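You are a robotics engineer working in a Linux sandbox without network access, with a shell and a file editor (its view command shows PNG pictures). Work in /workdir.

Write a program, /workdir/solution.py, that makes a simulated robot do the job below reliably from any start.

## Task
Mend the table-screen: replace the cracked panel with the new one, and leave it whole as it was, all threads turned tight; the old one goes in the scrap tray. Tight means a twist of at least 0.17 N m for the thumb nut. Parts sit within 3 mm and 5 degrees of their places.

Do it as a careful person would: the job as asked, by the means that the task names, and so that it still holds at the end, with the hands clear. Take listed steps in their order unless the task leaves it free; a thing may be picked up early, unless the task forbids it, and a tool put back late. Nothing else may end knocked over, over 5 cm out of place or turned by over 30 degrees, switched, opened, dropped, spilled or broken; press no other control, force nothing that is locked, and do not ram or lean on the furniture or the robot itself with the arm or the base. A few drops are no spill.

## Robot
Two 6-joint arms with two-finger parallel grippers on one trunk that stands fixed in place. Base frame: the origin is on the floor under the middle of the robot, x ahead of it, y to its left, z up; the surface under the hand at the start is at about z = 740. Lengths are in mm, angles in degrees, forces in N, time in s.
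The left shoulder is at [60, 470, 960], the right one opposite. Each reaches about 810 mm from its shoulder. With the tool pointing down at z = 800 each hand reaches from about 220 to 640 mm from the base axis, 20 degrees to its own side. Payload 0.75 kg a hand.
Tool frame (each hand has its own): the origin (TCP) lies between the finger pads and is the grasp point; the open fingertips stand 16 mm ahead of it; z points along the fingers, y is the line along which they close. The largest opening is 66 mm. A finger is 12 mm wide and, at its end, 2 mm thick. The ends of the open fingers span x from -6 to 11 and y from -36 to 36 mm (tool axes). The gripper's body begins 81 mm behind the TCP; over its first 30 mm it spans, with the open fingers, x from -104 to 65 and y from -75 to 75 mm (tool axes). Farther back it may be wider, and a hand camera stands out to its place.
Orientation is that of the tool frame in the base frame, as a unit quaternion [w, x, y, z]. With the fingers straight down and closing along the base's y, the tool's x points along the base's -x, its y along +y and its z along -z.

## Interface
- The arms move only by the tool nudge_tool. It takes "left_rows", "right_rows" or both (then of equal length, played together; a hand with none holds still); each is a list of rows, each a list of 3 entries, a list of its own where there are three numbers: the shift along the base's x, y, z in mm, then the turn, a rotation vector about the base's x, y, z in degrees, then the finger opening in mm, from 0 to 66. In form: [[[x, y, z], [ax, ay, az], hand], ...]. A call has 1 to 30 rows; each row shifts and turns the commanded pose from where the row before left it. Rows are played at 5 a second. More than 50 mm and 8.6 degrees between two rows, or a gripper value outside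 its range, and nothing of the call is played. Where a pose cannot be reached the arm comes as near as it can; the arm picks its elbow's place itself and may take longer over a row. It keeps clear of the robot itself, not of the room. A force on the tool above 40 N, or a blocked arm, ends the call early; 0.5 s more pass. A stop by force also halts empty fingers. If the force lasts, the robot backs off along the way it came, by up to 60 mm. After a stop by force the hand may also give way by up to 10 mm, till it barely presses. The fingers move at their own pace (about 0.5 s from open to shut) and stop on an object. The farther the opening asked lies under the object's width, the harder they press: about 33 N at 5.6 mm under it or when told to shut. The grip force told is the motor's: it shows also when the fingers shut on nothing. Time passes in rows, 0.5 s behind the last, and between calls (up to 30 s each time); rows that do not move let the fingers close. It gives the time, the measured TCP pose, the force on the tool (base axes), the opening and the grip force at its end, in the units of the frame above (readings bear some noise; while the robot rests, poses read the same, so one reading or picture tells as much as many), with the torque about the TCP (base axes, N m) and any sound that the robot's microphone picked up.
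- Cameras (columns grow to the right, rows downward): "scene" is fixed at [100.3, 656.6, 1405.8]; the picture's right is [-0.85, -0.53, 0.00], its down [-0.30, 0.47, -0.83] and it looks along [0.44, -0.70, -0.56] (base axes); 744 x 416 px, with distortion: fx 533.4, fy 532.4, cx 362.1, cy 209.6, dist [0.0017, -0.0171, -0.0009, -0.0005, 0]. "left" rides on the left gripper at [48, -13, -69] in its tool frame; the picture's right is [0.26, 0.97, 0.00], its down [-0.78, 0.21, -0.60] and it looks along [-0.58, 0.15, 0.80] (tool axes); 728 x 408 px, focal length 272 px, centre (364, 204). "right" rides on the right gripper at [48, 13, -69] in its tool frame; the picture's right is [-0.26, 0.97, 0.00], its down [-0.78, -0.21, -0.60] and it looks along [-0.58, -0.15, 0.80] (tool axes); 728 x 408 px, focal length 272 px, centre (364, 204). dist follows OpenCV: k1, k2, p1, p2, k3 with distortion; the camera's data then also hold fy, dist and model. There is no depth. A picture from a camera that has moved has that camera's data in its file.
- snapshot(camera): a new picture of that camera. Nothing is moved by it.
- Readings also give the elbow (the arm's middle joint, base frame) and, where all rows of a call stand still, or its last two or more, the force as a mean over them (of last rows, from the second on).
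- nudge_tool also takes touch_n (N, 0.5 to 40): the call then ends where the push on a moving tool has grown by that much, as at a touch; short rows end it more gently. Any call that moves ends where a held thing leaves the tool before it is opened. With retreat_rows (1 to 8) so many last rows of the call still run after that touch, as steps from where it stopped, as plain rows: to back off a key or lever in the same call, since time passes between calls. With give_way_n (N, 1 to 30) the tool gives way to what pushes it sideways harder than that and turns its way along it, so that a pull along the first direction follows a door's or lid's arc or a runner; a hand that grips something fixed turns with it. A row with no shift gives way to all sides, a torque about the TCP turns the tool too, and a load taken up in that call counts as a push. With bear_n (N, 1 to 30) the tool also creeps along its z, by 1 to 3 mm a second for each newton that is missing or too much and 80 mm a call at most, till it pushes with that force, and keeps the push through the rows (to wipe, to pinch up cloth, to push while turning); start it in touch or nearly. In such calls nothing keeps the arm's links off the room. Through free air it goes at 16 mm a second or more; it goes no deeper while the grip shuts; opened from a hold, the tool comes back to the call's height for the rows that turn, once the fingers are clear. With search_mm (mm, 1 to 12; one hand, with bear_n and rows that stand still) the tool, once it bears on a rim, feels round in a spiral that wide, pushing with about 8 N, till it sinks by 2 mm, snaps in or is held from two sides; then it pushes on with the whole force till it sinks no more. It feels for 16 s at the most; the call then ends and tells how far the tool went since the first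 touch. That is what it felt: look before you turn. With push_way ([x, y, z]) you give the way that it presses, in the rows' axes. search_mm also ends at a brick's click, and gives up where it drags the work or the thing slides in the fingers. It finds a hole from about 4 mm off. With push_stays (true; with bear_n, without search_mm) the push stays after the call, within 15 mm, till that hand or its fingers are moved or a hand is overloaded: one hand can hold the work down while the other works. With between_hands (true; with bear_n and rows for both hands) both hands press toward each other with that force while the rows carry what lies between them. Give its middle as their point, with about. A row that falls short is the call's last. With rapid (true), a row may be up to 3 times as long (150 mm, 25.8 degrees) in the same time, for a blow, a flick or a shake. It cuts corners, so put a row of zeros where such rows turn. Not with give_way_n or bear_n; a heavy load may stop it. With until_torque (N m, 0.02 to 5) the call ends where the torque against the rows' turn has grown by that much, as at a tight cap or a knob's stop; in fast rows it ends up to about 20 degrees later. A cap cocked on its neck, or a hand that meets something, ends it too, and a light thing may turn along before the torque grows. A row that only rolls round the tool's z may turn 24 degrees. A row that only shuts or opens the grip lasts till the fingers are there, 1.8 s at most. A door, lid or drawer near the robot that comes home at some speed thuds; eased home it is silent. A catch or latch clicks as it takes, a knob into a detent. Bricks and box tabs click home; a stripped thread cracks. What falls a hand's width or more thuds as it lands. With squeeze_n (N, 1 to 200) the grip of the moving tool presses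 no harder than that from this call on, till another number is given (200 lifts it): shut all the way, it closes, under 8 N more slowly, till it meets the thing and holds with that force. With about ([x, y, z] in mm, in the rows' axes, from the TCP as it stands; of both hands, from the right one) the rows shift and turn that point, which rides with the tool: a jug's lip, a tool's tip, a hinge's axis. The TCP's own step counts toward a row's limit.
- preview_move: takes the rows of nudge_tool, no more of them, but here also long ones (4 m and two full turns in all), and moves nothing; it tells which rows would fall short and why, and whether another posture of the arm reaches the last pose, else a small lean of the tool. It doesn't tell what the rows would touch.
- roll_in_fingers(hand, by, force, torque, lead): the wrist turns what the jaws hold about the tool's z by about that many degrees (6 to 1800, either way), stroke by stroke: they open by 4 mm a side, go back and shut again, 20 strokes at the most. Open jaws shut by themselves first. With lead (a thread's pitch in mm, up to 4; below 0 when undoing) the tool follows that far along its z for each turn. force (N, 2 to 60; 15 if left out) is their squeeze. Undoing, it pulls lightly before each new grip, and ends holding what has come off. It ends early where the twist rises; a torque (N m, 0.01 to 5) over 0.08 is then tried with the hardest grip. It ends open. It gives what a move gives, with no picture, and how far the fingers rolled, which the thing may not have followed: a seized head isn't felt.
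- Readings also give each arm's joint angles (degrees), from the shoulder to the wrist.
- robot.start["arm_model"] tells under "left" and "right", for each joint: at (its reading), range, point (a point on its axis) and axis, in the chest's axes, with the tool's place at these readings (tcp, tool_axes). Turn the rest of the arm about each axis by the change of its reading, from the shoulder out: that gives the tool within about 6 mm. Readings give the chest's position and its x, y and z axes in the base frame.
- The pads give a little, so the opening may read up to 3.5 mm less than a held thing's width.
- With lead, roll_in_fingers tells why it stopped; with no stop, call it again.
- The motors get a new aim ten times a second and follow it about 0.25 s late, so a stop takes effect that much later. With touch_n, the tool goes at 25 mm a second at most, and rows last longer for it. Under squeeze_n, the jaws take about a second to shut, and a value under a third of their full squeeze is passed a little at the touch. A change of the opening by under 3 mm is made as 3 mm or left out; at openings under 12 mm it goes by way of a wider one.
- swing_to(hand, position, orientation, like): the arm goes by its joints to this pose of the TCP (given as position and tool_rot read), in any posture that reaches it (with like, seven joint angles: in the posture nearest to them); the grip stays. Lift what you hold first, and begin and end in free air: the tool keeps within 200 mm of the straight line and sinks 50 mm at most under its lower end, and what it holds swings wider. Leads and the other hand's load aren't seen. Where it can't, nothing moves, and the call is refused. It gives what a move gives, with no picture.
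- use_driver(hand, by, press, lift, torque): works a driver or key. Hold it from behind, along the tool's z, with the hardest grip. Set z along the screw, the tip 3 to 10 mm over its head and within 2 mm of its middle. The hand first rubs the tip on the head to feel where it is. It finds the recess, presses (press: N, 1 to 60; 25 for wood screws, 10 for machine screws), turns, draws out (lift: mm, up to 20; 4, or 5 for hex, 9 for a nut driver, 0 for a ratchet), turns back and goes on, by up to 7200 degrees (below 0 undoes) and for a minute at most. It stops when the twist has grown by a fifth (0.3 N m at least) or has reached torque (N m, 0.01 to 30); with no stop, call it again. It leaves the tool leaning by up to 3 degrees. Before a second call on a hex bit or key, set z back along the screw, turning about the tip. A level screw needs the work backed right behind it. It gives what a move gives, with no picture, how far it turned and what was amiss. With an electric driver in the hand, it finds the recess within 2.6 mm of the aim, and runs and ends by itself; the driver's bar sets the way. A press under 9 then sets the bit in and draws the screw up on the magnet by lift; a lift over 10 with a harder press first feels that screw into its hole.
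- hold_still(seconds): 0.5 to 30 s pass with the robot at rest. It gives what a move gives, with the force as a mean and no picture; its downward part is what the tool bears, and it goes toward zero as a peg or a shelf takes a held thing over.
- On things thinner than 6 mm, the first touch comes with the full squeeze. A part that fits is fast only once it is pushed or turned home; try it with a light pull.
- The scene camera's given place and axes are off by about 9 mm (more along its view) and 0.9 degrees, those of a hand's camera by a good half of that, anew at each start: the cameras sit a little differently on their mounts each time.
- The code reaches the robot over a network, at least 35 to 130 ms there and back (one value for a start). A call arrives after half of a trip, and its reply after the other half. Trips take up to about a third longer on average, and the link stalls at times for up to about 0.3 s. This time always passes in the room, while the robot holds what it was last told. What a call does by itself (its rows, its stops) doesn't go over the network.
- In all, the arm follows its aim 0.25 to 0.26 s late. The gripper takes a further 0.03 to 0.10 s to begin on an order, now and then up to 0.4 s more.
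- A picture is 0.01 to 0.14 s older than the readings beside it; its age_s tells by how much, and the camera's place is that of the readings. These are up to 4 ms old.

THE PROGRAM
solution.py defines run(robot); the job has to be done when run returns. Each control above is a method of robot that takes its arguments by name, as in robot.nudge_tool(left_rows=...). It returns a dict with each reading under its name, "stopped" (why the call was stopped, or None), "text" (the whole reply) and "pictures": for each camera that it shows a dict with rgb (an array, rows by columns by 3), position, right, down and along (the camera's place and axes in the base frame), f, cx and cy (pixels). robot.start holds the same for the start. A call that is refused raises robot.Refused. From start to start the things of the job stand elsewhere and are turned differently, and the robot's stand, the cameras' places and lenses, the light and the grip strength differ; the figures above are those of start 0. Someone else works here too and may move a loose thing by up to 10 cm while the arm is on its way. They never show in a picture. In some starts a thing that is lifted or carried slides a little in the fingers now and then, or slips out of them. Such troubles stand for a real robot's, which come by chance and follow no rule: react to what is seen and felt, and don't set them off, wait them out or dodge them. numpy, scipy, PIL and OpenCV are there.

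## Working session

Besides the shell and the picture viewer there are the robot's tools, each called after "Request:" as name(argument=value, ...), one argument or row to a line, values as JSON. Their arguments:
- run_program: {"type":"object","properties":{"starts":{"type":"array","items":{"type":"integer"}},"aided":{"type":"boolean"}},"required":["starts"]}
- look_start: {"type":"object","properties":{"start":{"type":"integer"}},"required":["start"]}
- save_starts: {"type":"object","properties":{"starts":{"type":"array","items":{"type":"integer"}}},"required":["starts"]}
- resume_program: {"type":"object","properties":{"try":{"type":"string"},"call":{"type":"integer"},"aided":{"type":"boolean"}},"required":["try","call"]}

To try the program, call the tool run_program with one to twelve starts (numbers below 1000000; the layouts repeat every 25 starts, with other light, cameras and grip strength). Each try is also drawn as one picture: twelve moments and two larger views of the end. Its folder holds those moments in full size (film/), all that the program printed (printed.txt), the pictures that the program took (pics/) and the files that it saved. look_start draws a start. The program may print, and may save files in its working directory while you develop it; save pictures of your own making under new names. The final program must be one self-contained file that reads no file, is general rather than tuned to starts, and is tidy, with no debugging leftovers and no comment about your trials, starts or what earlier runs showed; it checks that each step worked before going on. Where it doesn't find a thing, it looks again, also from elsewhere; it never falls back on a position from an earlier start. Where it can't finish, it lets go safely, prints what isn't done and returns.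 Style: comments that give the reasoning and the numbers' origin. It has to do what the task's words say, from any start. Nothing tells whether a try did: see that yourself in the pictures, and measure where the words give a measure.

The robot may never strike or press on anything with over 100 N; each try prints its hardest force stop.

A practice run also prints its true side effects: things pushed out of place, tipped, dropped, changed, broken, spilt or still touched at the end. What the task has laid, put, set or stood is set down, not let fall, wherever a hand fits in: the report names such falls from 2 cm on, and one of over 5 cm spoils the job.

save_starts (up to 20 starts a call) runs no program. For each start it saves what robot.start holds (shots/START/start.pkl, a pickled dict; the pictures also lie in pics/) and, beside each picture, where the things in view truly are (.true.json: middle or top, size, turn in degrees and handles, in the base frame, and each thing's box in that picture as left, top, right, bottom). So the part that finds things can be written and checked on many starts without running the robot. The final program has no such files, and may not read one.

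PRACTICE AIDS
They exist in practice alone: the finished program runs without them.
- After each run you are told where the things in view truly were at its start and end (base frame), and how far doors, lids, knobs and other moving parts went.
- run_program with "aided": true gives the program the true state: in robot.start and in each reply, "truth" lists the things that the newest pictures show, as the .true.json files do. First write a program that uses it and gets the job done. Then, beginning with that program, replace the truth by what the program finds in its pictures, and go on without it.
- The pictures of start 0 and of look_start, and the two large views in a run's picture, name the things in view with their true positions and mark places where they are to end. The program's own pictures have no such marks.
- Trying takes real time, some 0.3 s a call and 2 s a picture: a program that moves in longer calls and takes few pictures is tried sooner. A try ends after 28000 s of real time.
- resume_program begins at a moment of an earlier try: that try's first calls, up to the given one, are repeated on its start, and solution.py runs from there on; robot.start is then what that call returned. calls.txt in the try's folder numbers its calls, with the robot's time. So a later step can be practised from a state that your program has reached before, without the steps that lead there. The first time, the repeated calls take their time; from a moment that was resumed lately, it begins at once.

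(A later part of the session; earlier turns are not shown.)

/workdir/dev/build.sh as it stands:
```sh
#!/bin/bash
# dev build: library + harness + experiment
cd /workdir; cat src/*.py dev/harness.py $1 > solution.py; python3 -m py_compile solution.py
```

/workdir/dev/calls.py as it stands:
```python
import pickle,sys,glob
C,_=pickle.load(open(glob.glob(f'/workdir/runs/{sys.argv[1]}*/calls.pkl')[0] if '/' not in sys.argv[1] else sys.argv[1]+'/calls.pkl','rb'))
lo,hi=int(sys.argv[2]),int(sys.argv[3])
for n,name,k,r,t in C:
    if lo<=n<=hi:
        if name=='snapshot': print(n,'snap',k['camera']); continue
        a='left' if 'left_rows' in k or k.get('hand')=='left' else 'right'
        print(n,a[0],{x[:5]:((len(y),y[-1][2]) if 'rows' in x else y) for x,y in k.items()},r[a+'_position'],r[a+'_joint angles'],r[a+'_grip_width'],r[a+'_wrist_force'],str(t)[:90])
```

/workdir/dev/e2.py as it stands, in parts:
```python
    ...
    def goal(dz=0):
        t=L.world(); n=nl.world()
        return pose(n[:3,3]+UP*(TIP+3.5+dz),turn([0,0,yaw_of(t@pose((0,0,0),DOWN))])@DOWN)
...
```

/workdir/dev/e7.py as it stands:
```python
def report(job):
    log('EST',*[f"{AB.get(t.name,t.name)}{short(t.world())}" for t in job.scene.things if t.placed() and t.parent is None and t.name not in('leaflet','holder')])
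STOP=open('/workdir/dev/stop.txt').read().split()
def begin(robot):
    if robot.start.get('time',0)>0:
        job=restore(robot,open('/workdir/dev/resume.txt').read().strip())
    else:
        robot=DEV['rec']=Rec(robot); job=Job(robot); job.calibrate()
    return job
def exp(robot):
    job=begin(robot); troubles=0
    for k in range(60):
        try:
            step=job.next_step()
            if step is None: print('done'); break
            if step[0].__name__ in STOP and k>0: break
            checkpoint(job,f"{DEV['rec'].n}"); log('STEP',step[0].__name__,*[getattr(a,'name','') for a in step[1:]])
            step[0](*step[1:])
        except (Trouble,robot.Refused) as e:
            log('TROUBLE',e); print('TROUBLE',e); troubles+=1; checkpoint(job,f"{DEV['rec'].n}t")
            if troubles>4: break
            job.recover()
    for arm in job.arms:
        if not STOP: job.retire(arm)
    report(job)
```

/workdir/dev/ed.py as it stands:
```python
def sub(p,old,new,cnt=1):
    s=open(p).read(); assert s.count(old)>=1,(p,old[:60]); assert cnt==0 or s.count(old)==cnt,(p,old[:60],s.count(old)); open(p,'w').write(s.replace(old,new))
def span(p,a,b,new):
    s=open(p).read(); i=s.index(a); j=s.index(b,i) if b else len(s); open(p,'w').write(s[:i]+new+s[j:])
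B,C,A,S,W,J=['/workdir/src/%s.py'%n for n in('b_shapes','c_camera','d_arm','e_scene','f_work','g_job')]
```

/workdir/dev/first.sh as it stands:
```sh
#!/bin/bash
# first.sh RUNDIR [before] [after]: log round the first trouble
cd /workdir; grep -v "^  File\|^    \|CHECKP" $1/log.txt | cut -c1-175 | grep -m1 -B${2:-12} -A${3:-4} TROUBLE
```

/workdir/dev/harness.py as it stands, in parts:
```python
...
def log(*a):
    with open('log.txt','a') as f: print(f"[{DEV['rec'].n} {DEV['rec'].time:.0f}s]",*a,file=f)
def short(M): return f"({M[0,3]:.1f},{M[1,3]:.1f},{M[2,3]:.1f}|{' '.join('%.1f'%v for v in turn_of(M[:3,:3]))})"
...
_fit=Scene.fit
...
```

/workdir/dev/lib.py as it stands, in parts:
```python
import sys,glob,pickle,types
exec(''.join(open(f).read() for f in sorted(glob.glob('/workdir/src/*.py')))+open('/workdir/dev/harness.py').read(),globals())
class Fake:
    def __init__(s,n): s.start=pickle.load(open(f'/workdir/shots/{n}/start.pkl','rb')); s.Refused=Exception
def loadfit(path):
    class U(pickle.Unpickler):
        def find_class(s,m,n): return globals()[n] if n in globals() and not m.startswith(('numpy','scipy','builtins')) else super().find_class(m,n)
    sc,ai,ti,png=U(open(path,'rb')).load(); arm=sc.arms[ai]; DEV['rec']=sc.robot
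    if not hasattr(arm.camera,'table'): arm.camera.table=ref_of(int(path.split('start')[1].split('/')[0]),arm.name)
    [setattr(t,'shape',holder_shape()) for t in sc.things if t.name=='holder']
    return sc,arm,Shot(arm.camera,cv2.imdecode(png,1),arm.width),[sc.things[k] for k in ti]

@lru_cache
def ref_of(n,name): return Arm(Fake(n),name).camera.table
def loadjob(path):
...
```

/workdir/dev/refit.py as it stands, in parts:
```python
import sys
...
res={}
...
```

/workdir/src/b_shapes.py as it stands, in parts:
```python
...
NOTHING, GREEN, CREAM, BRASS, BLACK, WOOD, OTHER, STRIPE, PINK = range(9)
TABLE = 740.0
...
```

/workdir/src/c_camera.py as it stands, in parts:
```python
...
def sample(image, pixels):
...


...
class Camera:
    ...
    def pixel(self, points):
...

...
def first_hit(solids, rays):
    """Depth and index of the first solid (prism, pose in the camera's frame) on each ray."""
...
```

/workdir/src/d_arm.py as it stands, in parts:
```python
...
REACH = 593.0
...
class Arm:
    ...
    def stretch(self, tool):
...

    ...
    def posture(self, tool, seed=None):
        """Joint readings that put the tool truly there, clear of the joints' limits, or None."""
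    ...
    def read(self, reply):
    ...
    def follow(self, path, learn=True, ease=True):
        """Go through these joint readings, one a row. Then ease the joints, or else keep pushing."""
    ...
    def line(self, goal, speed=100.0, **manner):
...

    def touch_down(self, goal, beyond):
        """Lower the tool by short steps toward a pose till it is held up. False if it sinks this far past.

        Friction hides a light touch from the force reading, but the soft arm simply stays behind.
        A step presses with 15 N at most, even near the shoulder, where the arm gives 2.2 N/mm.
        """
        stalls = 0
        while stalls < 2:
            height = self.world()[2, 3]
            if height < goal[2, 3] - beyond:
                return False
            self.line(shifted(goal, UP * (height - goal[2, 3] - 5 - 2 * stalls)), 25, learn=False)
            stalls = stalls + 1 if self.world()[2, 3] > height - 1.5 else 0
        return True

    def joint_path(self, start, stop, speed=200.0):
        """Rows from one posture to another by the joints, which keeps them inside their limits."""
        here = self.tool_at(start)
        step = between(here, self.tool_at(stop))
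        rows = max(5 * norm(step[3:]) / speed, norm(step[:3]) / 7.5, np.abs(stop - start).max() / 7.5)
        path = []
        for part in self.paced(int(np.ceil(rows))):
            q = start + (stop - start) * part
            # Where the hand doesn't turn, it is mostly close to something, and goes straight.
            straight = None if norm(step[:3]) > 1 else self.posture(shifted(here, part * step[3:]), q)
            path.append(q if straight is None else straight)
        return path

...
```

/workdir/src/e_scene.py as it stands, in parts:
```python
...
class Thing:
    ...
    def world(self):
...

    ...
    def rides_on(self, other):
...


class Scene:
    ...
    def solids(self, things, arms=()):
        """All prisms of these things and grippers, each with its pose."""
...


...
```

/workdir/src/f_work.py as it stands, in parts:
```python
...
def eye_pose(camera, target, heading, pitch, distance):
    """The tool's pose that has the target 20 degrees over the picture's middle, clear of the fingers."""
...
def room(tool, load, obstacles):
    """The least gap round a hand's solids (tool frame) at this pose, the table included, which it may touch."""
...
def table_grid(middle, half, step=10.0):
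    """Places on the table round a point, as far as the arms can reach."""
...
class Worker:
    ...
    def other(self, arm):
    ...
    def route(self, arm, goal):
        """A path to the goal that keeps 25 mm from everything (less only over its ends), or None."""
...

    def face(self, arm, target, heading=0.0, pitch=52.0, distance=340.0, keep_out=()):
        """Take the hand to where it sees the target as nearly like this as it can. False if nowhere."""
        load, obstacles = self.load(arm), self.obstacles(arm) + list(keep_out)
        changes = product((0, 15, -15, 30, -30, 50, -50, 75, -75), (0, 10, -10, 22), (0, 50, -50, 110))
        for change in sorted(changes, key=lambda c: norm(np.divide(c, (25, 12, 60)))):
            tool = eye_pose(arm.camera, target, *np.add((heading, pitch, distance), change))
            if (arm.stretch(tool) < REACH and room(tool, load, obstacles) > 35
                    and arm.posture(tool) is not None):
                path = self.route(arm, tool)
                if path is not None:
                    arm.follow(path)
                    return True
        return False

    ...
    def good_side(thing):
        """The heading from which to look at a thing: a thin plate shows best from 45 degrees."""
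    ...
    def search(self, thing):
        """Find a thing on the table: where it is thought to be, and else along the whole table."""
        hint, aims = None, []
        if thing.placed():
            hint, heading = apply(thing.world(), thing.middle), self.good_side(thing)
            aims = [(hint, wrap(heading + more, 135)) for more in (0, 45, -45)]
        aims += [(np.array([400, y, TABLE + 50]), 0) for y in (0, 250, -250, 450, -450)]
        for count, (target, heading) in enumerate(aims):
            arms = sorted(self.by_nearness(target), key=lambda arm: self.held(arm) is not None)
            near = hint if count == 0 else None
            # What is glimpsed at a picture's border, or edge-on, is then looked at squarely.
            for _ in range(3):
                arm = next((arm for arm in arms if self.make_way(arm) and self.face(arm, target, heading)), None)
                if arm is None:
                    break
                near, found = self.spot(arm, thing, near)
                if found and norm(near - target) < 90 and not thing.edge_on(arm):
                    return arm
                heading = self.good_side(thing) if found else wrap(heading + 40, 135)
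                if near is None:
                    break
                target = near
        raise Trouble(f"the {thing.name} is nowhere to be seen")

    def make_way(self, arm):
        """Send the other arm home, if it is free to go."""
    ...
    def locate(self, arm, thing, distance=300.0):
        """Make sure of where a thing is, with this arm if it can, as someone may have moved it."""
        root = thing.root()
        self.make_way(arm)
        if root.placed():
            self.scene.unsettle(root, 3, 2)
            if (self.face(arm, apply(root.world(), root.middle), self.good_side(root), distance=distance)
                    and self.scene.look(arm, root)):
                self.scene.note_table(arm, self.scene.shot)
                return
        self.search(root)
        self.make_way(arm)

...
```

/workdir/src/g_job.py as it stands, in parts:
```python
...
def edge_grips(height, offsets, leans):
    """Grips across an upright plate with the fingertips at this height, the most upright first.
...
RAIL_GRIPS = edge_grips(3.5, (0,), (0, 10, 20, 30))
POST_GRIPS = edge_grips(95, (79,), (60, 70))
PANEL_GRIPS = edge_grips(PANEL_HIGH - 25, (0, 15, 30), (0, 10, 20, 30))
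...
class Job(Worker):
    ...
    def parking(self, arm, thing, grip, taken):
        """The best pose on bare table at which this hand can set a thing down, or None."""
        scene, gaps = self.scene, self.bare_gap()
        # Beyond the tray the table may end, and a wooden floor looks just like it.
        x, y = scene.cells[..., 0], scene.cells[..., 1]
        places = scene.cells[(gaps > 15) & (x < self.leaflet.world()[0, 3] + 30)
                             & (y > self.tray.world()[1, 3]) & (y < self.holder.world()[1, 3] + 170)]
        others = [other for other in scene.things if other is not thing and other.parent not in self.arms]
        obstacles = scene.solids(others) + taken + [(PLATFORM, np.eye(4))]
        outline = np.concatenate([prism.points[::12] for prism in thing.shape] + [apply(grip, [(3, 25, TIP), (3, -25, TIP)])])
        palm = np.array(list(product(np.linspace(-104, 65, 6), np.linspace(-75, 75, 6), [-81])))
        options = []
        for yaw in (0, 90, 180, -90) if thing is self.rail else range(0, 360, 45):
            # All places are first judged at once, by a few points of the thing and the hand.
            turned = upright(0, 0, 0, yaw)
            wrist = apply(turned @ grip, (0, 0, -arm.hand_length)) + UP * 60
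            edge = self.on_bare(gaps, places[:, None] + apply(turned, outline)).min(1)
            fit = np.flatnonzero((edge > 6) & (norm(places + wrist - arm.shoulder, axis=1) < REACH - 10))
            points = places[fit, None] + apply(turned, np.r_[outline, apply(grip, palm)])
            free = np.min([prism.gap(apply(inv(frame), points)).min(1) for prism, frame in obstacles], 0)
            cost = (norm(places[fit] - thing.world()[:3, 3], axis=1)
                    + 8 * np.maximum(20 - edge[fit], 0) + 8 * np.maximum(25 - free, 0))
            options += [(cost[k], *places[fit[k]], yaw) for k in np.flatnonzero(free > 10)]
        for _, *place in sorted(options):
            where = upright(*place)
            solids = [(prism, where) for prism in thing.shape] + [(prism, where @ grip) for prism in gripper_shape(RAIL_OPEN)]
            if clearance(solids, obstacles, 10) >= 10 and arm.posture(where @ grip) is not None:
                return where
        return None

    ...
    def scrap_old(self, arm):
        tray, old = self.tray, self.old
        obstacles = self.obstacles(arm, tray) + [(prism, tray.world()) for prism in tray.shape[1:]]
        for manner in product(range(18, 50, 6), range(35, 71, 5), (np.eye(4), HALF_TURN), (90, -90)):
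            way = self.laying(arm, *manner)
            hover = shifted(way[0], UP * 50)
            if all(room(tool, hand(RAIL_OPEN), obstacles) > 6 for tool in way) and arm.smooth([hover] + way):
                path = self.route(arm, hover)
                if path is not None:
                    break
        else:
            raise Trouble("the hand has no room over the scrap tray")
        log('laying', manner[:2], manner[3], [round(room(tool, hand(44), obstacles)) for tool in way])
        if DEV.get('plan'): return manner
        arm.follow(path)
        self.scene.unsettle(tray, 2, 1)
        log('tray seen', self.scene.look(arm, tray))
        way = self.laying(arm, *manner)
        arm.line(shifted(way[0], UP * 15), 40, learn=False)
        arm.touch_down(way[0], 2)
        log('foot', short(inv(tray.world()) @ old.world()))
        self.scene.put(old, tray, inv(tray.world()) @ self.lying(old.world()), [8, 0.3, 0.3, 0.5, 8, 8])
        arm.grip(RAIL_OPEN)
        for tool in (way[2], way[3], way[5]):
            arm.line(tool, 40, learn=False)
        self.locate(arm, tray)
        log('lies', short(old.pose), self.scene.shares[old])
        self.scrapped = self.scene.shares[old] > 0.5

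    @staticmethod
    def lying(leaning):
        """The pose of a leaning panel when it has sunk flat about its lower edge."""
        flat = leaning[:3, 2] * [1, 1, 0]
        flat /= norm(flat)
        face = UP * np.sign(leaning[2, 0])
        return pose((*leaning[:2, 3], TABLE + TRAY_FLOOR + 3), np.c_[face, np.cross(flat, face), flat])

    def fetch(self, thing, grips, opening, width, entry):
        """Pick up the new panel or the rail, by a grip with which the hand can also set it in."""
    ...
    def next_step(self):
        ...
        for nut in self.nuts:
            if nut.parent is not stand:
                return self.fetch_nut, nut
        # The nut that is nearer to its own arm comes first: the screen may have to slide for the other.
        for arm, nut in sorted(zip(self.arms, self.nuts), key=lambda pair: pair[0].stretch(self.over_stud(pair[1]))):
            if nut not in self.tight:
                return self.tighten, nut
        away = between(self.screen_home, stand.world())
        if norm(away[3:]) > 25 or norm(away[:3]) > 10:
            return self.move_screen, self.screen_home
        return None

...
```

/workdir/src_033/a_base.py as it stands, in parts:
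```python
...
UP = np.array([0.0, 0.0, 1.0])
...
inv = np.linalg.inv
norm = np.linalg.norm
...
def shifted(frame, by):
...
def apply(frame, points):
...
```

```bash
cd /workdir && cat > /tmp/ed1.py <<'E'
exec(open('/workdir/dev/ed.py').read())
sub(J,"POST_GRIPS = edge_grips(95, (79,), (60, 70))","POST_GRIPS = edge_grips(95, (79,), (50, 60, 70))")
span(A,"    def touch_down(","    def joint_path(",'''    def touch_down(self, goal, beyond):
        """Lower the tool by short steps toward a pose till it is held up. False if it sinks this far past.

        Friction hides a light touch from the force reading, but the soft arm simply stays behind.
        Friction alone may hold a step up too, so a stall well above the goal has to come twice.
        """
        # Near its shoulder the arm is stiffer, and the steps are shorter.
        step, stalls = min(5, norm((goal[:3, 3] - self.shoulder)[:2]) / 80), 0
        while True:
            height = self.world()[2, 3] - goal[2, 3]
            if height < -beyond or stalls > (height > 2):
                return height >= -beyond
            self.line(shifted(goal, UP * (height - step * (1 + 0.4 * stalls))), 25, learn=False)
            stalls = stalls + 1 if self.world()[2, 3] - goal[2, 3] > height - 0.3 * step else 0

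''')
sub(J,"""            cost = (norm(places[fit] - thing.world()[:3, 3], axis=1)
                    + 8 * np.maximum(20 - edge[fit], 0) + 8 * np.maximum(25 - free, 0))
""","""            # A good place is near, has room, isn't hidden behind the screen nor right at the shoulder.
            cost = (norm(places[fit] - thing.world()[:3, 3], axis=1)
                    + 8 * np.maximum(20 - edge[fit], 0) + 8 * np.maximum(25 - free, 0)
                    + 300 * (places[fit, 0] > self.stand.world()[0, 3])
                    + 2 * np.maximum(300 - norm((places[fit] - arm.shoulder)[:, :2], axis=1), 0))
""")
span(W,"    def face(","    @staticmethod\n    def good_side",'''    def face(self, arm, target, heading=0.0, pitch=52.0, distance=340.0, keep_out=(), thing=None):
        """Take the hand to where it sees the target as nearly like this as it can. False if nowhere.

        If the target is a thing, no other one may hide it.
        """
        load, obstacles = self.load(arm), self.obstacles(arm) + list(keep_out)
        others = self.scene.solids([other for other in self.scene.things
                                    if thing and not other.rides_on(thing) and other.shape[0].paint != NOTHING])
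        changes = product((0, 15, -15, 30, -30, 50, -50, 75, -75), (0, 10, -10, 22), (0, 50, -50, 110))
        for change in sorted(changes, key=lambda c: norm(np.divide(c, (25, 12, 60)))):
            tool = eye_pose(arm.camera, target, *np.add((heading, pitch, distance), change))
            eye = inv(tool @ arm.camera.mount)
            rays = apply(eye, target + 15 * np.r_[np.eye(3), -np.eye(3)[:2]])
            if (arm.stretch(tool) < REACH and room(tool, load, obstacles) > 35
                    and first_hit([(prism, eye @ frame) for prism, frame in others], rays)[0].min() > 0.92
                    and arm.posture(tool) is not None):
                path = self.route(arm, tool)
                if path is not None:
                    arm.follow(path)
                    return True
        return False

''')
sub(W,"""                arm = next((arm for arm in arms if self.make_way(arm) and self.face(arm, target, heading)), None)
""","""                arm = next((arm for arm in arms if self.make_way(arm)
                            and self.face(arm, target, heading, thing=None if near is None else thing)), None)
""")
sub(W,"self.good_side(root), distance=distance)","self.good_side(root), distance=distance, thing=root)")
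sub(J,"""        log('lies', short(old.pose), self.scene.shares[old])
        self.scrapped = self.scene.shares[old] > 0.5
""","""        # The panel's face covers 0.55 of the tray's floor.
        floor = apply(inv(arm.world() @ arm.camera.mount) @ tray.world(), table_grid((0, 0), (100, 75), 5) - UP * (TABLE - 10))
        self.scrapped = sample(self.scene.shot.paint[CREAM], arm.camera.pixel(floor)).mean() > 0.3
        log('lies', sample(self.scene.shot.paint[CREAM], arm.camera.pixel(floor)).mean())
""")
sub(J,"norm(away[3:]) > 25","norm(away[3:]) > 20")
E
python3 /tmp/ed1.py; cat > /tmp/t.py <<'E'
exec(open('/workdir/dev/lib.py').read())
DEV['verbose']=False; DEV['dump']=False
for f in ['036_start7/L0230','036_start9/L0226','036_start6/L0265','036_start4/L022','036_start10/L021','036_start9/L0203','036_start7/L0207']:
  for g in glob.glob('runs/'+f+'*.pkl'):
    sc,arm,shot,things=loadfit(g)
    if things[0].name!='scrap tray': continue
    _fit(sc,arm,shot,things); tray=things[0]
    floor = apply(inv(arm.world() @ arm.camera.mount) @ tray.world(), table_grid((0, 0), (100, 75), 5) - UP * (TABLE - 10))
    print(g,len(things),sample(shot.paint[CREAM], arm.camera.pixel(floor)).mean(),sample(shot.paint[PINK], arm.camera.pixel(floor)).mean())
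E
OMP_NUM_THREADS=1 python3 /tmp/t.py;  export OMP_NUM_THREADS=1; (python3 dev/refit.py /tmp/a1.pkl runs/036_start{10,4,11} > /tmp/o1 &  python3 dev/refit.py /tmp/a2.pkl runs/036_start{7,9} >/tmp/o2; wait); cat /tmp/o1 /tmp/o2 | cut -c1-170
```

```text
runs/036_start7/L0230_43r.pkl 2 0.6131504 0.06701721
runs/036_start9/L0226_42r.pkl 2 0.573913 0.06687851
runs/036_start6/L0265_47r.pkl 2 0.5284303 0.0778595
runs/036_start4/L0221_42r.pkl 2 0.5350086 0.06187634
runs/036_start10/L0215_39r.pkl 2 0.55492365 0.06502835
runs/036_start9/L0203_38r.pkl 1 0.0 0.0
209 mean 0.9237706072104802 fails 6
screen 151 [0.71 0.8  0.97]
rail 135 [0.82 0.89 0.97]
nutL 70 [0.79 0.86 0.95]
nutR 72 [0.48 0.79 0.94]
old 59 [0.95 0.97 0.99]
new 69 [0.76 0.86 1.  ]
tray 9 [0.74 0.88 0.98]
036_start10/L0030_07l.pkl False 0.56 {'new': (0.56, 38)}
036_start4/L0342_75l.pkl False 0.00 {}
036_start4/L0376_79l.pkl False 0.00 {}
036_start4/L0410_83l.pkl False 0.00 {}
036_start4/L0444_87l.pkl False 0.00 {}
036_start4/L0478_91l.pkl False 0.00 {}
214 mean 0.9347195461908308 fails 0
screen 171 [0.67 0.75 0.96]
rail 152 [0.74 0.89 0.96]
nutL 71 [0.71 0.82 0.92]
nutR 74 [0.62 0.78 0.92]
old 50 [0.96 0.97 1.  ]
new 93 [0.79 0.86 1.  ]
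tray 8 [0.76 0.8  0.97]
```

```bash
cd /workdir && dev/build.sh dev/e7.py
```

```text
(no output)
```

Request:
run_program(
  starts=[6,11,8,13,14,16,17],
  aided=true,
)

```text
start 6: the program ran to its end; ended at 962 s after 423 calls; force stops 0; side effects: none; picture: runs/037_start6/film.png
truly, at the start (base frame, mm): new panel middle [429.0, 141.0, 807.0], turned -9.0 degrees; crest rail middle [440.0, -55.0, 894.0], turned -90.0 degrees; thumb nut middle [440.0, 33.0, 899.0], turned -90.0 degrees; thumb nut middle [440.0, -143.0, 899.0], turned -90.0 degrees; cracked panel middle [440.0, -55.0, 819.0], turned -90.0 degrees; scrap tray top [366.0, -268.0, 744.0], turned -91.0 degrees; scrap tray middle [366.0, -268.0, 755.0], turned -91.0 degrees; slotted holder middle [429.0, 141.0, 755.0], turned -9.0 degrees; table screen stand middle [440.0, -55.0, 822.0], turned -90.0 degrees; table screen leaflet middle [637.0, 34.0, 873.0], turned -94.0 degrees; red t-shirt middle [383.0, 450.0, 770.0], its own corners (two of the hem, then the upper outer ends) [[306.0, 471.0, 742.0], [372.0, 421.0, 745.0], [371.0, 364.0, 741.0], [328.0, 539.0, 741.0]], the middle of its top edge [482.0, 425.0, 749.0], 18% lying open
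truly, at the end (base frame, mm): new panel middle [430.0, -30.0, 819.0], turned -92.0 degrees; crest rail middle [430.0, -30.0, 894.0], turned -91.0 degrees; thumb nut middle [432.0, 59.0, 903.0], turned -51.0 degrees; thumb nut middle [349.0, -66.0, 747.0], turned 61.0 degrees; cracked panel middle [366.0, -246.0, 747.0], turned -1.0 degrees; scrap tray top [366.0, -268.0, 744.0], turned -91.0 degrees; scrap tray middle [366.0, -268.0, 755.0], turned -91.0 degrees; red t-shirt middle [383.0, 450.0, 770.0], its own corners (two of the hem, then the upper outer ends) [[306.0, 471.0, 742.0], [372.0, 421.0, 745.0], [371.0, 364.0, 741.0], [328.0, 539.0, 741.0]], the middle of its top edge [482.0, 425.0, 749.0], 18% lying open; slotted holder middle [429.0, 141.0, 755.0], turned -9.0 degrees
TROUBLE the right thumb nut isn't seen where it should be
TROUBLE no grip on the right thumb nut is within reach
TROUBLE no grip on the right thumb nut is within reach
TROUBLE no grip on the right thumb nut is within reach
TROUBLE no grip on the right thumb nut is within reach

start 11: the program ran to its end; ended at 1255 s after 610 calls; force stops 0; side effects: none; picture: runs/037_start11/film.png
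truly, at the start (base frame, mm): new panel middle [393.0, 316.0, 807.0], turned 5.0 degrees; crest rail middle [440.0, 145.0, 894.0], turned -90.0 degrees; thumb nut middle [440.0, 233.0, 899.0], turned -90.0 degrees; thumb nut middle [440.0, 57.0, 899.0], turned -90.0 degrees; cracked panel middle [440.0, 145.0, 819.0], turned -90.0 degrees; scrap tray top [391.0, -90.0, 744.0], turned -96.0 degrees; scrap tray middle [391.0, -90.0, 755.0], turned -96.0 degrees; table screen stand middle [440.0, 145.0, 822.0], turned -90.0 degrees; slotted holder middle [393.0, 316.0, 755.0], turned 5.0 degrees; table screen leaflet middle [612.0, 237.0, 873.0], turned -87.0 degrees
truly, at the end (base frame, mm): new panel middle [440.0, 142.0, 819.0], turned -89.0 degrees; crest rail middle [440.0, 142.0, 894.0], turned -89.0 degrees; thumb nut middle [438.0, 230.0, 899.0], turned 161.0 degrees; cracked panel middle [397.0, -68.0, 747.0], turned 174.0 degrees; scrap tray top [391.0, -90.0, 744.0], turned -96.0 degrees; slotted holder middle [393.0, 316.0, 755.0], turned 5.0 degrees; table screen stand middle [440.0, 142.0, 822.0], turned -89.0 degrees; scrap tray middle [391.0, -90.0, 755.0], turned -96.0 degrees
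done

start 8: the program ran to its end; ended at 1227 s after 586 calls; force stops 0; side effects: none; picture: runs/037_start8/film.png
truly, at the start (base frame, mm): new panel middle [377.0, 275.0, 807.0], turned 4.0 degrees; crest rail middle [440.0, 95.0, 894.0], turned -90.0 degrees; thumb nut middle [440.0, 183.0, 899.0], turned -90.0 degrees; thumb nut middle [440.0, 7.0, 899.0], turned -90.0 degrees; cracked panel middle [440.0, 95.0, 819.0], turned -90.0 degrees; scrap tray top [425.0, -142.0, 744.0], turned -93.0 degrees; scrap tray middle [425.0, -142.0, 755.0], turned -93.0 degrees; slotted holder middle [377.0, 275.0, 755.0], turned 4.0 degrees; table screen stand middle [440.0, 95.0, 822.0], turned -90.0 degrees; table screen leaflet middle [614.0, 193.0, 873.0], turned -93.0 degrees; red t-shirt middle [383.0, 600.0, 770.0], its own corners (two of the hem, then the upper outer ends) [[306.0, 621.0, 742.0], [372.0, 571.0, 745.0], [371.0, 514.0, 741.0], [328.0, 689.0, 741.0]], the middle of its top edge [482.0, 575.0, 749.0], 18% lying open
truly, at the end (base frame, mm): new panel middle [437.0, 98.0, 819.0], turned -89.0 degrees; crest rail middle [437.0, 99.0, 894.0], turned -89.0 degrees; thumb nut middle [435.0, 187.0, 899.0], turned -121.0 degrees; thumb nut middle [437.0, 11.0, 899.0], turned 33.0 degrees; cracked panel middle [426.0, -120.0, 747.0], turned -3.0 degrees; scrap tray top [425.0, -142.0, 744.0], turned -93.0 degrees; slotted holder middle [377.0, 275.0, 755.0], turned 4.0 degrees; scrap tray middle [425.0, -142.0, 755.0], turned -93.0 degrees; table screen stand middle [436.0, 99.0, 822.0], turned -89.0 degrees; red t-shirt middle [383.0, 600.0, 770.0], its own corners (two of the hem, then the upper outer ends) [[306.0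, 621.0, 742.0], [372.0, 571.0, 745.0], [371.0, 514.0, 741.0], [328.0, 689.0, 741.0]], the middle of its top edge [482.0, 575.0, 749.0], 18% lying open
done

start 13: the program ran to its end; ended at 1291 s after 675 calls; force stops 0; side effects: none; picture: runs/037_start13/film.png
truly, at the start (base frame, mm): new panel middle [353.0, 156.0, 807.0], turned -16.0 degrees; crest rail middle [440.0, -55.0, 894.0], turned -90.0 degrees; thumb nut middle [440.0, 33.0, 899.0], turned -90.0 degrees; thumb nut middle [440.0, -143.0, 899.0], turned -90.0 degrees; cracked panel middle [440.0, -55.0, 819.0], turned -90.0 degrees; scrap tray top [417.0, -283.0, 744.0], turned -82.0 degrees; scrap tray middle [417.0, -283.0, 755.0], turned -82.0 degrees; table screen stand middle [440.0, -55.0, 822.0], turned -90.0 degrees; slotted holder middle [353.0, 156.0, 755.0], turned -16.0 degrees; table screen leaflet middle [612.0, 88.0, 873.0], turned -87.0 degrees
truly, at the end (base frame, mm): new panel middle [435.0, -55.0, 819.0], turned -90.0 degrees; crest rail middle [435.0, -54.0, 894.0], turned -90.0 degrees; thumb nut middle [435.0, 34.0, 899.0], turned 143.0 degrees; thumb nut middle [435.0, -142.0, 899.0], turned 165.0 degrees; cracked panel middle [414.0, -260.0, 747.0], turned 8.0 degrees; scrap tray top [417.0, -282.0, 744.0], turned -82.0 degrees; red t-shirt middle [383.0, 450.0, 770.0], its own corners (two of the hem, then the upper outer ends) [[306.0, 471.0, 742.0], [372.0, 421.0, 745.0], [371.0, 364.0, 741.0], [328.0, 539.0, 741.0]], the middle of its top edge [482.0, 425.0, 749.0], 18% lying open; scrap tray middle [417.0, -282.0, 755.0], turned -82.0 degrees; slotted holder middle [353.0, 156.0, 755.0], turned -16.0 degrees
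TROUBLE the rail isn't seen where it should be
TROUBLE no post of the screen is within reach
done

start 14: the program ran to its end; ended at 1205 s after 590 calls; force stops 0; side effects: none; picture: runs/037_start14/film.png
truly, at the start (base frame, mm): new panel middle [378.0, 265.0, 807.0], turned -12.0 degrees; crest rail middle [440.0, 95.0, 894.0], turned -90.0 degrees; thumb nut middle [440.0, 183.0, 899.0], turned -90.0 degrees; thumb nut middle [440.0, 7.0, 899.0], turned -90.0 degrees; cracked panel middle [440.0, 95.0, 819.0], turned -90.0 degrees; scrap tray top [404.0, -144.0, 744.0], turned -88.0 degrees; slotted holder middle [378.0, 265.0, 755.0], turned -12.0 degrees; scrap tray middle [404.0, -144.0, 755.0], turned -88.0 degrees; table screen stand middle [440.0, 95.0, 822.0], turned -90.0 degrees; table screen leaflet middle [621.0, 192.0, 873.0], turned -84.0 degrees; red t-shirt middle [383.0, 600.0, 770.0], its own corners (two of the hem, then the upper outer ends) [[306.0, 621.0, 742.0], [372.0, 571.0, 745.0], [371.0, 514.0, 741.0], [328.0, 689.0, 741.0]], the middle of its top edge [482.0, 575.0, 749.0], 18% lying open
truly, at the end (base frame, mm): new panel middle [440.0, 96.0, 819.0], turned -91.0 degrees; crest rail middle [440.0, 97.0, 894.0], turned -91.0 degrees; thumb nut middle [441.0, 185.0, 899.0], turned 118.0 degrees; thumb nut middle [439.0, 9.0, 899.0], turned 131.0 degrees; cracked panel middle [403.0, -125.0, 747.0], turned 2.0 degrees; scrap tray top [404.0, -148.0, 744.0], turned -89.0 degrees; slotted holder middle [378.0, 265.0, 755.0], turned -12.0 degrees; scrap tray middle [404.0, -148.0, 755.0], turned -89.0 degrees; red t-shirt middle [383.0, 600.0, 770.0], its own corners (two of the hem, then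 the upper outer ends) [[306.0, 621.0, 742.0], [372.0, 571.0, 745.0], [371.0, 514.0, 741.0], [328.0, 689.0, 741.0]], the middle of its top edge [482.0, 575.0, 749.0], 18% lying open; table screen stand middle [440.0, 97.0, 822.0], turned -91.0 degrees
done

start 16: the program ran to its end; ended at 217 s after 86 calls; force stops 0; side effects: none; picture: runs/037_start16/film.png
truly, at the start (base frame, mm): new panel middle [374.0, 177.0, 807.0], turned -30.0 degrees; crest rail middle [440.0, -5.0, 894.0], turned -90.0 degrees; thumb nut middle [440.0, 83.0, 899.0], turned -90.0 degrees; thumb nut middle [440.0, -93.0, 899.0], turned -90.0 degrees; cracked panel middle [440.0, -5.0, 819.0], turned -90.0 degrees; scrap tray top [462.0, -238.0, 744.0], turned -82.0 degrees; slotted holder middle [374.0, 177.0, 755.0], turned -30.0 degrees; table screen stand middle [440.0, -5.0, 822.0], turned -90.0 degrees; scrap tray middle [462.0, -238.0, 755.0], turned -82.0 degrees; table screen leaflet middle [620.0, 100.0, 873.0], turned -87.0 degrees
truly, at the end (base frame, mm): new panel middle [374.0, 177.0, 807.0], turned -30.0 degrees; crest rail middle [442.0, -3.0, 894.0], turned -89.0 degrees; thumb nut middle [372.0, 106.0, 747.0], turned 151.0 degrees; thumb nut middle [444.0, -91.0, 899.0], turned -89.0 degrees; cracked panel middle [442.0, -3.0, 819.0], turned -89.0 degrees; scrap tray top [462.0, -238.0, 744.0], turned -82.0 degrees; table screen stand middle [442.0, -3.0, 822.0], turned -89.0 degrees; slotted holder middle [374.0, 177.0, 755.0], turned -30.0 degrees; table screen leaflet middle [620.0, 100.0, 873.0], turned -87.0 degrees; scrap tray middle [462.0, -238.0, 755.0], turned -82.0 degrees
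TROUBLE the left arm was stopped in row 18 (left hand): the held thing left the tool; the commanded pose is now the measured one
CRASH SystemError('dropped left thumb nut')

start 17: the program ran to its end; ended at 1263 s after 611 calls; force stops 0; side effects: none; picture: runs/037_start17/film.png
truly, at the start (base frame, mm): new panel middle [414.0, 284.0, 807.0], turned 26.0 degrees; crest rail middle [490.0, 95.0, 894.0], turned -90.0 degrees; thumb nut middle [490.0, 183.0, 899.0], turned -90.0 degrees; thumb nut middle [490.0, 7.0, 899.0], turned -90.0 degrees; cracked panel middle [490.0, 95.0, 819.0], turned -90.0 degrees; scrap tray top [452.0, -145.0, 744.0], turned -92.0 degrees; scrap tray middle [452.0, -145.0, 755.0], turned -92.0 degrees; slotted holder middle [414.0, 284.0, 755.0], turned 26.0 degrees; table screen stand middle [490.0, 95.0, 822.0], turned -90.0 degrees; table screen leaflet middle [680.0, 224.0, 873.0], turned -85.0 degrees
truly, at the end (base frame, mm): new panel middle [485.0, 97.0, 819.0], turned -89.0 degrees; crest rail middle [486.0, 98.0, 894.0], turned -88.0 degrees; thumb nut middle [483.0, 186.0, 899.0], turned -143.0 degrees; thumb nut middle [488.0, 10.0, 899.0], turned 179.0 degrees; cracked panel middle [449.0, -128.0, 747.0], turned 0.0 degrees; scrap tray top [451.0, -151.0, 744.0], turned -90.0 degrees; slotted holder middle [414.0, 284.0, 755.0], turned 26.0 degrees; scrap tray middle [451.0, -151.0, 755.0], turned -90.0 degrees
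TROUBLE the left thumb nut isn't seen where it should be
done
```

```bash
cd /workdir; for s in 6 16 17; do echo == $s; dev/first.sh runs/037_start$s 4 9; done; echo == 13;  grep -v "CHECKP" runs/037_start13/log.txt | cut -c1-175 | grep -B4 -A7 TROUBLE;  python3 dev/calls.py runs/037_start16 80 86 | cut -c1-220
```

```text
== 6
[381 880s] STEP fetch_nut right thumb nut
[384 890s]   fit r 1.00 nutR:1.00/23 s0.3 nutR(320.2,-118.7,740.1|0.0 0.0 -179.9)
[387 898s]   fit r FAIL 0.00 nutR:0.00/35 s0.0 nutR(320.2,-118.7,740.1|0.0 0.0 0.0)
[388 898s]   fit r FAIL 0.00 nutR:0.00/35 s0.0 nutR(320.2,-118.7,740.1|0.0 0.0 0.0)
[388 898s] TROUBLE the right thumb nut isn't seen where it should be
[392 903s] STEP look_over
[394 909s]   fit r 0.81 screen:0.70/52 rail:0.92/54 s1.2 screen(430.8,-29.4,740.1|0.0 0.3 -2.1)
[394 909s] STEP fetch_nut right thumb nut
[396 914s]   fit r FAIL 0.00 nutR:0.00/23 s0.0 nutR(320.2,-118.8,740.1|-0.0 -0.0 0.0)
[398 918s]   fit r 1.00 nutR:1.00/13 s0.1 nutR(349.5,-65.1,740.0|-0.0 -0.0 -0.4)
[398 918s] TROUBLE no grip on the right thumb nut is within reach
[402 923s] STEP look_over
[404 926s]   fit r 0.83 screen:0.70/53 rail:0.97/54 s0.6 screen(430.3,-30.1,740.3|-0.0 0.3 -2.1)
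[404 926s] STEP fetch_nut right thumb nut
== 16
[78 194s] stroke 6 158.31 (443.2,-9.9,740.3|0.1 0.1 1.6)
[83 203s]   fit l 1.00 nutL:1.00/21 screen:1.00/11 rail:1.00/19 s1.8 nutL(0.7,0.2,19.9|-0.0 -179.9 0.2) screen(443.2,-9.6,740.3|0.1 0.1 1.3)
[83 203s] STEP park left
[83 203s] park at (330.0,50.0,740.0|0.0 0.0 180.0)
[85 216s] TROUBLE the left arm was stopped in row 18 (left hand): the held thing left the tool; the commanded pose is now the measured one
[86 217s] Traceback (most recent call last):
solmod.Trouble: the left arm was stopped in row 18 (left hand): the held thing left the tool; the commanded pose is now the measured one

During handling of the above exception, another exception occurred:

Traceback (most recent call last):
SystemError: dropped left thumb nut

== 17
[310 762s] STEP fetch_nut left thumb nut
[313 775s]   fit l 1.00 nutL:1.00/23 s0.6 nutL(298.5,129.1,740.1|-0.0 0.0 179.8)
[316 784s]   fit l FAIL 0.00 nutL:0.00/33 s0.0 nutL(298.5,129.1,740.1|0.0 0.0 0.0)
[317 784s]   fit l FAIL 0.00 nutL:0.00/33 s0.0 nutL(298.5,129.1,740.1|0.0 0.0 0.0)
[317 784s] TROUBLE the left thumb nut isn't seen where it should be
[321 788s] STEP look_over
[323 795s]   fit l 0.98 screen:0.99/64 rail:0.97/67 new:1.00/25 s2.5 screen(408.9,45.9,737.3|0.2 0.1 -0.4)
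[323 795s] STEP fetch_nut left thumb nut
[325 801s]   fit l FAIL 0.00 nutL:0.00/23 s0.0 nutL(298.6,129.1,740.0|0.0 0.0 0.0)
[327 805s]   fit l 1.00 nutL:1.00/13 s0.2 nutL(325.0,195.8,740.0|-0.0 0.0 0.4)
[330 812s]   fit l 0.97 nutL:0.97/33 s1.0 nutL(327.0,194.6,739.9|0.0 -0.0 -0.4)
[332 815s]   fit l 0.98 nutL:0.98/37 s0.5 nutL(326.9,194.6,739.8|0.0 0.0 2.6)
[336 822s] STEP start_nut left
[338 827s]   fit l 0.98 nutL:1.00/18 screen:0.98/40 rail:0.95/53 new:1.00/37 s2.2 nutL(-1.0,0.1,18.8|-0.0 -178.8 0.0) screen(410.0,45.9,738.2|0.2 0.1 -0.6)
== 13
[269 642s] STEP fetch rail    
[272 655s]   fit r 1.00 rail:1.00/81 s0.4 rail(281.2,-66.7,739.9|0.0 0.0 -0.4)
[275 664s]   fit r FAIL 0.21 rail:0.21/87 s0.9 rail(281.2,-66.7,739.9|0.0 0.0 -0.4)
[276 664s]   fit r FAIL 0.26 rail:0.26/92 s4.9 rail(281.2,-66.7,739.9|0.0 0.0 -0.4)
[276 664s] TROUBLE the rail isn't seen where it should be
[280 668s] STEP look_over
[282 674s]   fit r 0.94 screen:0.90/83 new:1.00/59 s2.1 screen(436.0,-35.3,738.7|0.1 -0.0 0.5)
[282 674s] STEP fetch rail    
[284 679s]   fit r 0.99 rail:0.99/87 s8.2 rail(260.9,2.2,739.6|0.1 -0.0 0.2)
[287 688s]   fit r 1.00 rail:1.00/89 s2.4 rail(259.2,2.0,738.9|0.1 0.1 -0.0)
[293 700s] STEP set_in right
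[297 710s]   fit l 0.94 rail:0.98/51 screen:0.96/79 new:0.88/50 s2.1 rail(3.8,-0.1,19.2|116.2 116.1 20.4) screen(435.8,-35.3,739.0|-0.1 -0.1 0.4)
--
[411 936s] stroke 1 156.29 (439.7,-24.4,740.4|0.0 0.0 -1.4)
[416 947s]   fit r 0.91 screen:0.91/42 rail:0.91/43 nutR:0.86/37 new:0.97/37 s1.2 screen(439.6,-24.3,740.6|-0.0 -0.0 -1.5)
[419 952s] stroke 2 155.33 (439.6,-24.3,740.6|-0.0 -0.0 -1.5)
[420 954s] STEP tighten right thumb nut
[420 954s] TROUBLE no post of the screen is within reach
[424 958s] STEP look_over
[427 968s]   fit r 0.98 screen:0.97/63 rail:0.97/57 nutL:0.95/8 nutR:1.00/18 new:1.00/25 s2.2 screen(438.6,-24.7,740.9|-0.0 0.0 -1.5)
[427 968s] STEP tighten right thumb nut
[430 978s]   fit l 0.93 screen:0.98/61 rail:0.83/41 nutL:0.86/9 new:1.00/25 s1.2 screen(438.3,-25.0,741.1|-0.1 0.1 -1.2)
[433 989s]   fit l 0.79 screen:0.79/9 rail:0.50/8 nutL:0.94/16 s3.0 screen(438.3,-26.8,740.8|-0.4 0.1 -1.4)
[439 1001s]   fit r 0.97 screen:0.98/38 rail:0.97/53 nutR:0.93/37 new:1.00/37 s1.2 screen(-19.2,0.2,136.9|-97.4 97.2 -46.0)
[443 1009s]   fit r 0.91 screen:0.91/42 rail:0.88/43 nutR:0.84/37 new:1.00/37 s1.4 screen(-19.6,-0.6,136.0|-97.5 96.9 -46.1)
80 l {'left_': (15, 0.0)} [443.4, 87.9, 917.6] [46.1, 42.9, 0.0, 51.4, -3.1, 87.4, 167.8] 24.4 [-2.5, 2.4, 0.3] []
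81 l {'left_': (1, 0.0), 'squee': 200} [443.4, 87.8, 917.7] [46.1, 42.9, 0.0, 51.3, -3.1, 87.4, 167.9] 23.7 [-3.5, 3.6, -0.4] []
82 l {'left_': (9, 0.0)} [443.7, 87.6, 934.5] [46.1, 42.9, 0.0, 48.2, -3.2, 90.7, 167.9] 23.7 [7.0, -8.3, 1.5] []
83 snap left
84 l {'left_': (30, 0.0)} [398.6, 71.3, 949.4] [50.8, 37.5, 0.0, 55.0, -3.0, 89.4, 48.6] 0.0 [3.9, -3.5, 1.8] ['heard: thud', 'stopped in row 18 (left hand): the held thing left the tool; the commande
85 l {'hand': 'left', 'posit': [399.7427660853556, 70.06489203424319, 962.4371556100355], 'orien': [0.01863140170506974, 0.019391727928924796, 0.9994647607944765, 0.01862857183131922], 'like': [50.78600988518821, 36.2964
86 l {'left_': (1, 0.0)} [398.6, 71.3, 949.6] [50.8, 37.5, 0.0, 55.0, -3.0, 89.4, 48.6] 0.0 [-1.9, 1.8, -2.2] []
```

```bash
cd /workdir && for r in 033_start1 034_start1; do echo == $r; sed -n '/STEP lift_rail/,/STEP pull_old/p' runs/$r/log.txt | grep -v CHECKP | cut -c1-200 | head -14; done; grep -h "STEP set_in" -A1 runs/03[4-7]*/log.txt | grep fit | cut -c1-150 | sed 's/screen(.*//' | awk '{$1="";$2="";print}' | head -50
```

```text
== 033_start1
[191 523s] STEP lift_rail
[193 530s]   fit l 0.98 screen:0.99/62 rail:0.97/60 old:0.97/25 s0.8 screen(369.0,100.5,740.3|-0.0 -0.0 0.2)
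[196 537s]   fit l 0.99 screen:0.57/3 rail:1.00/37 s1.0 screen(369.6,99.8,740.3|0.1 -0.1 0.7)
[201 546s]   fit l 0.97 rail:0.97/58 s0.3 rail(3.3,-0.1,18.0|127.3 -127.3 -0.0) screen(369.6,99.8,740.3|0.1 -0.1 0.7)
[201 546s] STEP park left
[201 546s] park at (320.0,390.0,740.0|0.0 0.0 0.0)
[205 558s] TROUBLE the left arm was stopped in row 6 (left hand): the force on the tool passed its limit at 54 N (the readings are from after the stop); the commanded pose is now the measured one
[208 560s] STEP park left
[208 560s] park at (320.0,390.0,740.0|0.0 0.0 0.0)
[212 568s] TROUBLE the left arm was stopped in row 5 (left hand): the force on the tool passed its limit at 56 N (the readings are from after the stop); the commanded pose is now the measured one
[215 571s] STEP park left
[215 571s] park at (320.0,390.0,740.0|0.0 0.0 0.0)
[219 579s] TROUBLE the left arm was stopped in row 4 (left hand): the force on the tool passed its limit at 58 N (the readings are from after the stop); the commanded pose is now the measured one
[222 581s] STEP park left
== 034_start1
[173 437s] STEP lift_rail
[176 447s]   fit l 0.98 screen:1.00/62 rail:0.97/64 old:0.97/25 s0.6 screen(367.6,92.6,740.4|0.0 -0.1 -1.5)
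[179 455s]   fit l 0.98 screen:0.52/3 rail:1.00/39 s0.9 screen(368.5,92.5,740.4|0.0 -0.1 -1.0)
[184 464s]   fit l 0.97 rail:0.97/58 s0.5 rail(3.6,-0.1,19.5|127.6 -126.8 0.2) screen(368.5,92.5,740.4|0.0 -0.1 -1.0)
[184 464s] STEP park left
[184 464s] park at (410.0,430.0,740.0|0.0 0.0 -90.0)
[192 489s] touch at (410.6,430.1,739.7|0.2 0.0 -90.3)
[196 493s]   fit l 1.00 rail:1.00/80 s0.8 rail(410.2,430.3,740.1|0.0 -0.0 -90.1)
[196 493s] STEP pull_old
  fit r 0.87 new:0.82/71 screen:0.91/70 s1.4 new(-28.8,1.6,104.0|-111.8 110.4 -29.5)
  fit r 0.74 new:0.59/75 screen:0.92/61 s6.9 new(-64.1,4.4,87.9|-98.2 92.2 -50.7)
  fit r FAIL 0.56 new:0.88/82 screen:0.15/63 s3.3 new(-66.6,1.9,87.0|-92.4 88.5 -52.5)
  fit r 0.62 new:0.43/81 screen:0.86/61 s4.5 new(-94.2,-2.6,31.9|-72.3 69.5 -69.2)
  fit r FAIL 0.53 new:0.25/80 screen:0.88/64 s2.1 new(-92.9,-2.0,29.7|-72.1 70.7 -70.9)
  fit r 0.88 new:0.96/74 screen:0.76/55 s1.4 new(-29.2,-0.3,105.8|-110.9 110.6 -28.5)
  fit r 0.92 new:0.93/72 screen:0.91/71 s0.9 new(-12.0,0.5,106.4|-122.3 122.3 -10.6)
  fit r 0.87 rail:0.79/66 screen:0.91/81 new:0.95/29 s2.6 rail(1.3,0.1,19.7|127.0 -127.2 1.0)
  fit r 0.82 new:0.80/81 screen:0.86/55 s1.7 new(-17.6,-0.1,118.9|-109.7 110.1 -30.4)
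  fit r 0.83 new:0.91/71 screen:0.74/69 s2.1 new(15.1,5.3,87.5|-120.2 119.3 -22.2)
  fit r 0.78 new:0.81/71 screen:0.75/68 s2.0 new(14.9,3.1,88.4|-119.6 118.9 -20.8)
  fit r 0.87 new:0.96/70 screen:0.77/71 s1.5 new(14.7,3.9,88.4|-119.8 119.2 -21.6)
  fit r 0.84 new:0.94/69 screen:0.73/70 s1.8 new(14.9,2.4,88.4|-119.3 118.9 -20.8)
  fit r 0.92 new:0.96/102 screen:0.85/71 s1.0 new(-30.8,0.6,104.5|-111.1 110.1 -29.4)
  fit l 0.81 rail:0.57/64 screen:0.91/79 new:0.95/46 s6.9 rail(36.6,1.6,25.9|127.1 119.6 8.8)
  fit l 0.97 rail:0.91/63 screen:0.99/85 new:1.00/44 s2.9 rail(54.2,1.2,24.6|122.1 124.4 4.2)
  fit r 0.93 new:0.90/94 screen:0.96/65 s2.5 new(-29.1,3.0,102.6|-111.8 111.2 -31.4)
  fit r 0.91 rail:0.93/57 screen:0.93/87 new:0.85/52 s2.1 rail(-0.2,0.0,23.4|-109.8 110.6 -30.0)
  fit r 0.91 new:0.88/88 screen:0.94/83 s2.1 new(1.7,-0.6,105.6|127.5 -126.6 -0.2)
  fit r 0.94 rail:0.95/47 screen:0.98/81 new:0.85/45 s1.9 rail(1.6,-0.0,19.0|127.5 -126.7 0.0)
  fit r 0.64 new:0.53/98 screen:0.83/54 s4.5 new(-42.8,-1.4,122.9|-107.2 106.3 -30.2)
  fit r FAIL 0.60 new:0.39/82 screen:0.84/74 s2.2 new(-50.3,-5.3,116.3|-107.9 102.0 -30.4)
  fit r FAIL 0.64 new:0.43/84 screen:0.89/68 s2.0 new(-50.3,-5.3,116.2|-107.9 102.0 -30.3)
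  fit r FAIL 0.62 new:0.38/84 screen:0.91/67 s1.9 new(-50.3,-5.3,116.2|-107.9 102.0 -30.3)
  fit r 0.65 new:0.56/104 screen:0.79/76 s3.5 new(-17.9,-17.1,145.4|-111.0 95.5 -28.3)
  fit r 0.94 new:0.91/86 screen:0.98/79 s2.6 new(2.2,1.3,107.6|127.4 -126.8 0.8)
  fit r 0.93 rail:0.90/47 screen:0.96/75 new:0.89/46 s2.6 rail(5.2,-0.1,17.2|127.4 -127.1 1.0)
  fit r 0.92 new:0.90/90 screen:0.95/63 s2.3 new(-28.5,1.7,101.2|-116.0 116.4 -19.1)
  fit r 0.96 rail:0.99/58 screen:0.98/82 new:0.81/26 s1.7 rail(-0.2,0.2,21.9|-116.9 115.7 -20.8)
  fit r 0.90 new:0.88/119 screen:0.93/83 s0.9 new(0.6,-0.2,107.3|-127.9 126.5 -0.1)
  fit r 0.95 rail:0.92/47 screen:0.97/78 new:0.91/23 s2.4 rail(1.5,0.1,18.1|-127.7 126.8 -0.1)
  fit r 0.94 new:0.95/117 screen:0.93/71 s1.4 new(-17.8,-1.7,111.0|-110.1 110.4 -29.2)
  fit l 0.94 rail:0.98/51 screen:0.96/79 new:0.88/50 s2.1 rail(3.8,-0.1,19.2|116.2 116.1 20.4)
  fit r 0.85 new:0.79/106 screen:0.93/65 s0.9 new(-28.6,1.1,101.8|-116.8 116.7 -20.9)
  fit r 0.96 rail:0.99/49 screen:0.97/87 new:0.90/52 s1.9 rail(2.0,0.1,19.4|-121.9 122.6 -11.5)
  fit r 0.79 new:0.68/108 screen:0.99/62 s2.6 new(-25.6,3.8,100.2|-119.2 116.2 -21.3)
  fit r 0.97 rail:1.00/52 screen:0.95/89 new:0.98/26 s2.1 rail(2.8,0.1,19.7|-121.8 122.8 -11.1)
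  fit r 0.87 new:0.87/133 screen:0.88/70 s0.9 new(-17.5,-0.2,109.7|-110.8 110.2 -29.2)
  fit r 0.70 rail:0.95/53 screen:0.46/82 new:0.94/28 s1.9 rail(1.0,0.1,18.7|-111.3 110.1 -29.8)
  fit r 0.88 new:0.87/114 screen:0.88/80 s1.4 new(2.3,0.0,108.9|-127.3 126.7 0.5)
  fit r 0.88 rail:0.93/45 screen:0.93/79 new:0.65/28 s1.8 rail(4.3,0.1,20.4|127.1 -126.8 -0.4)
```

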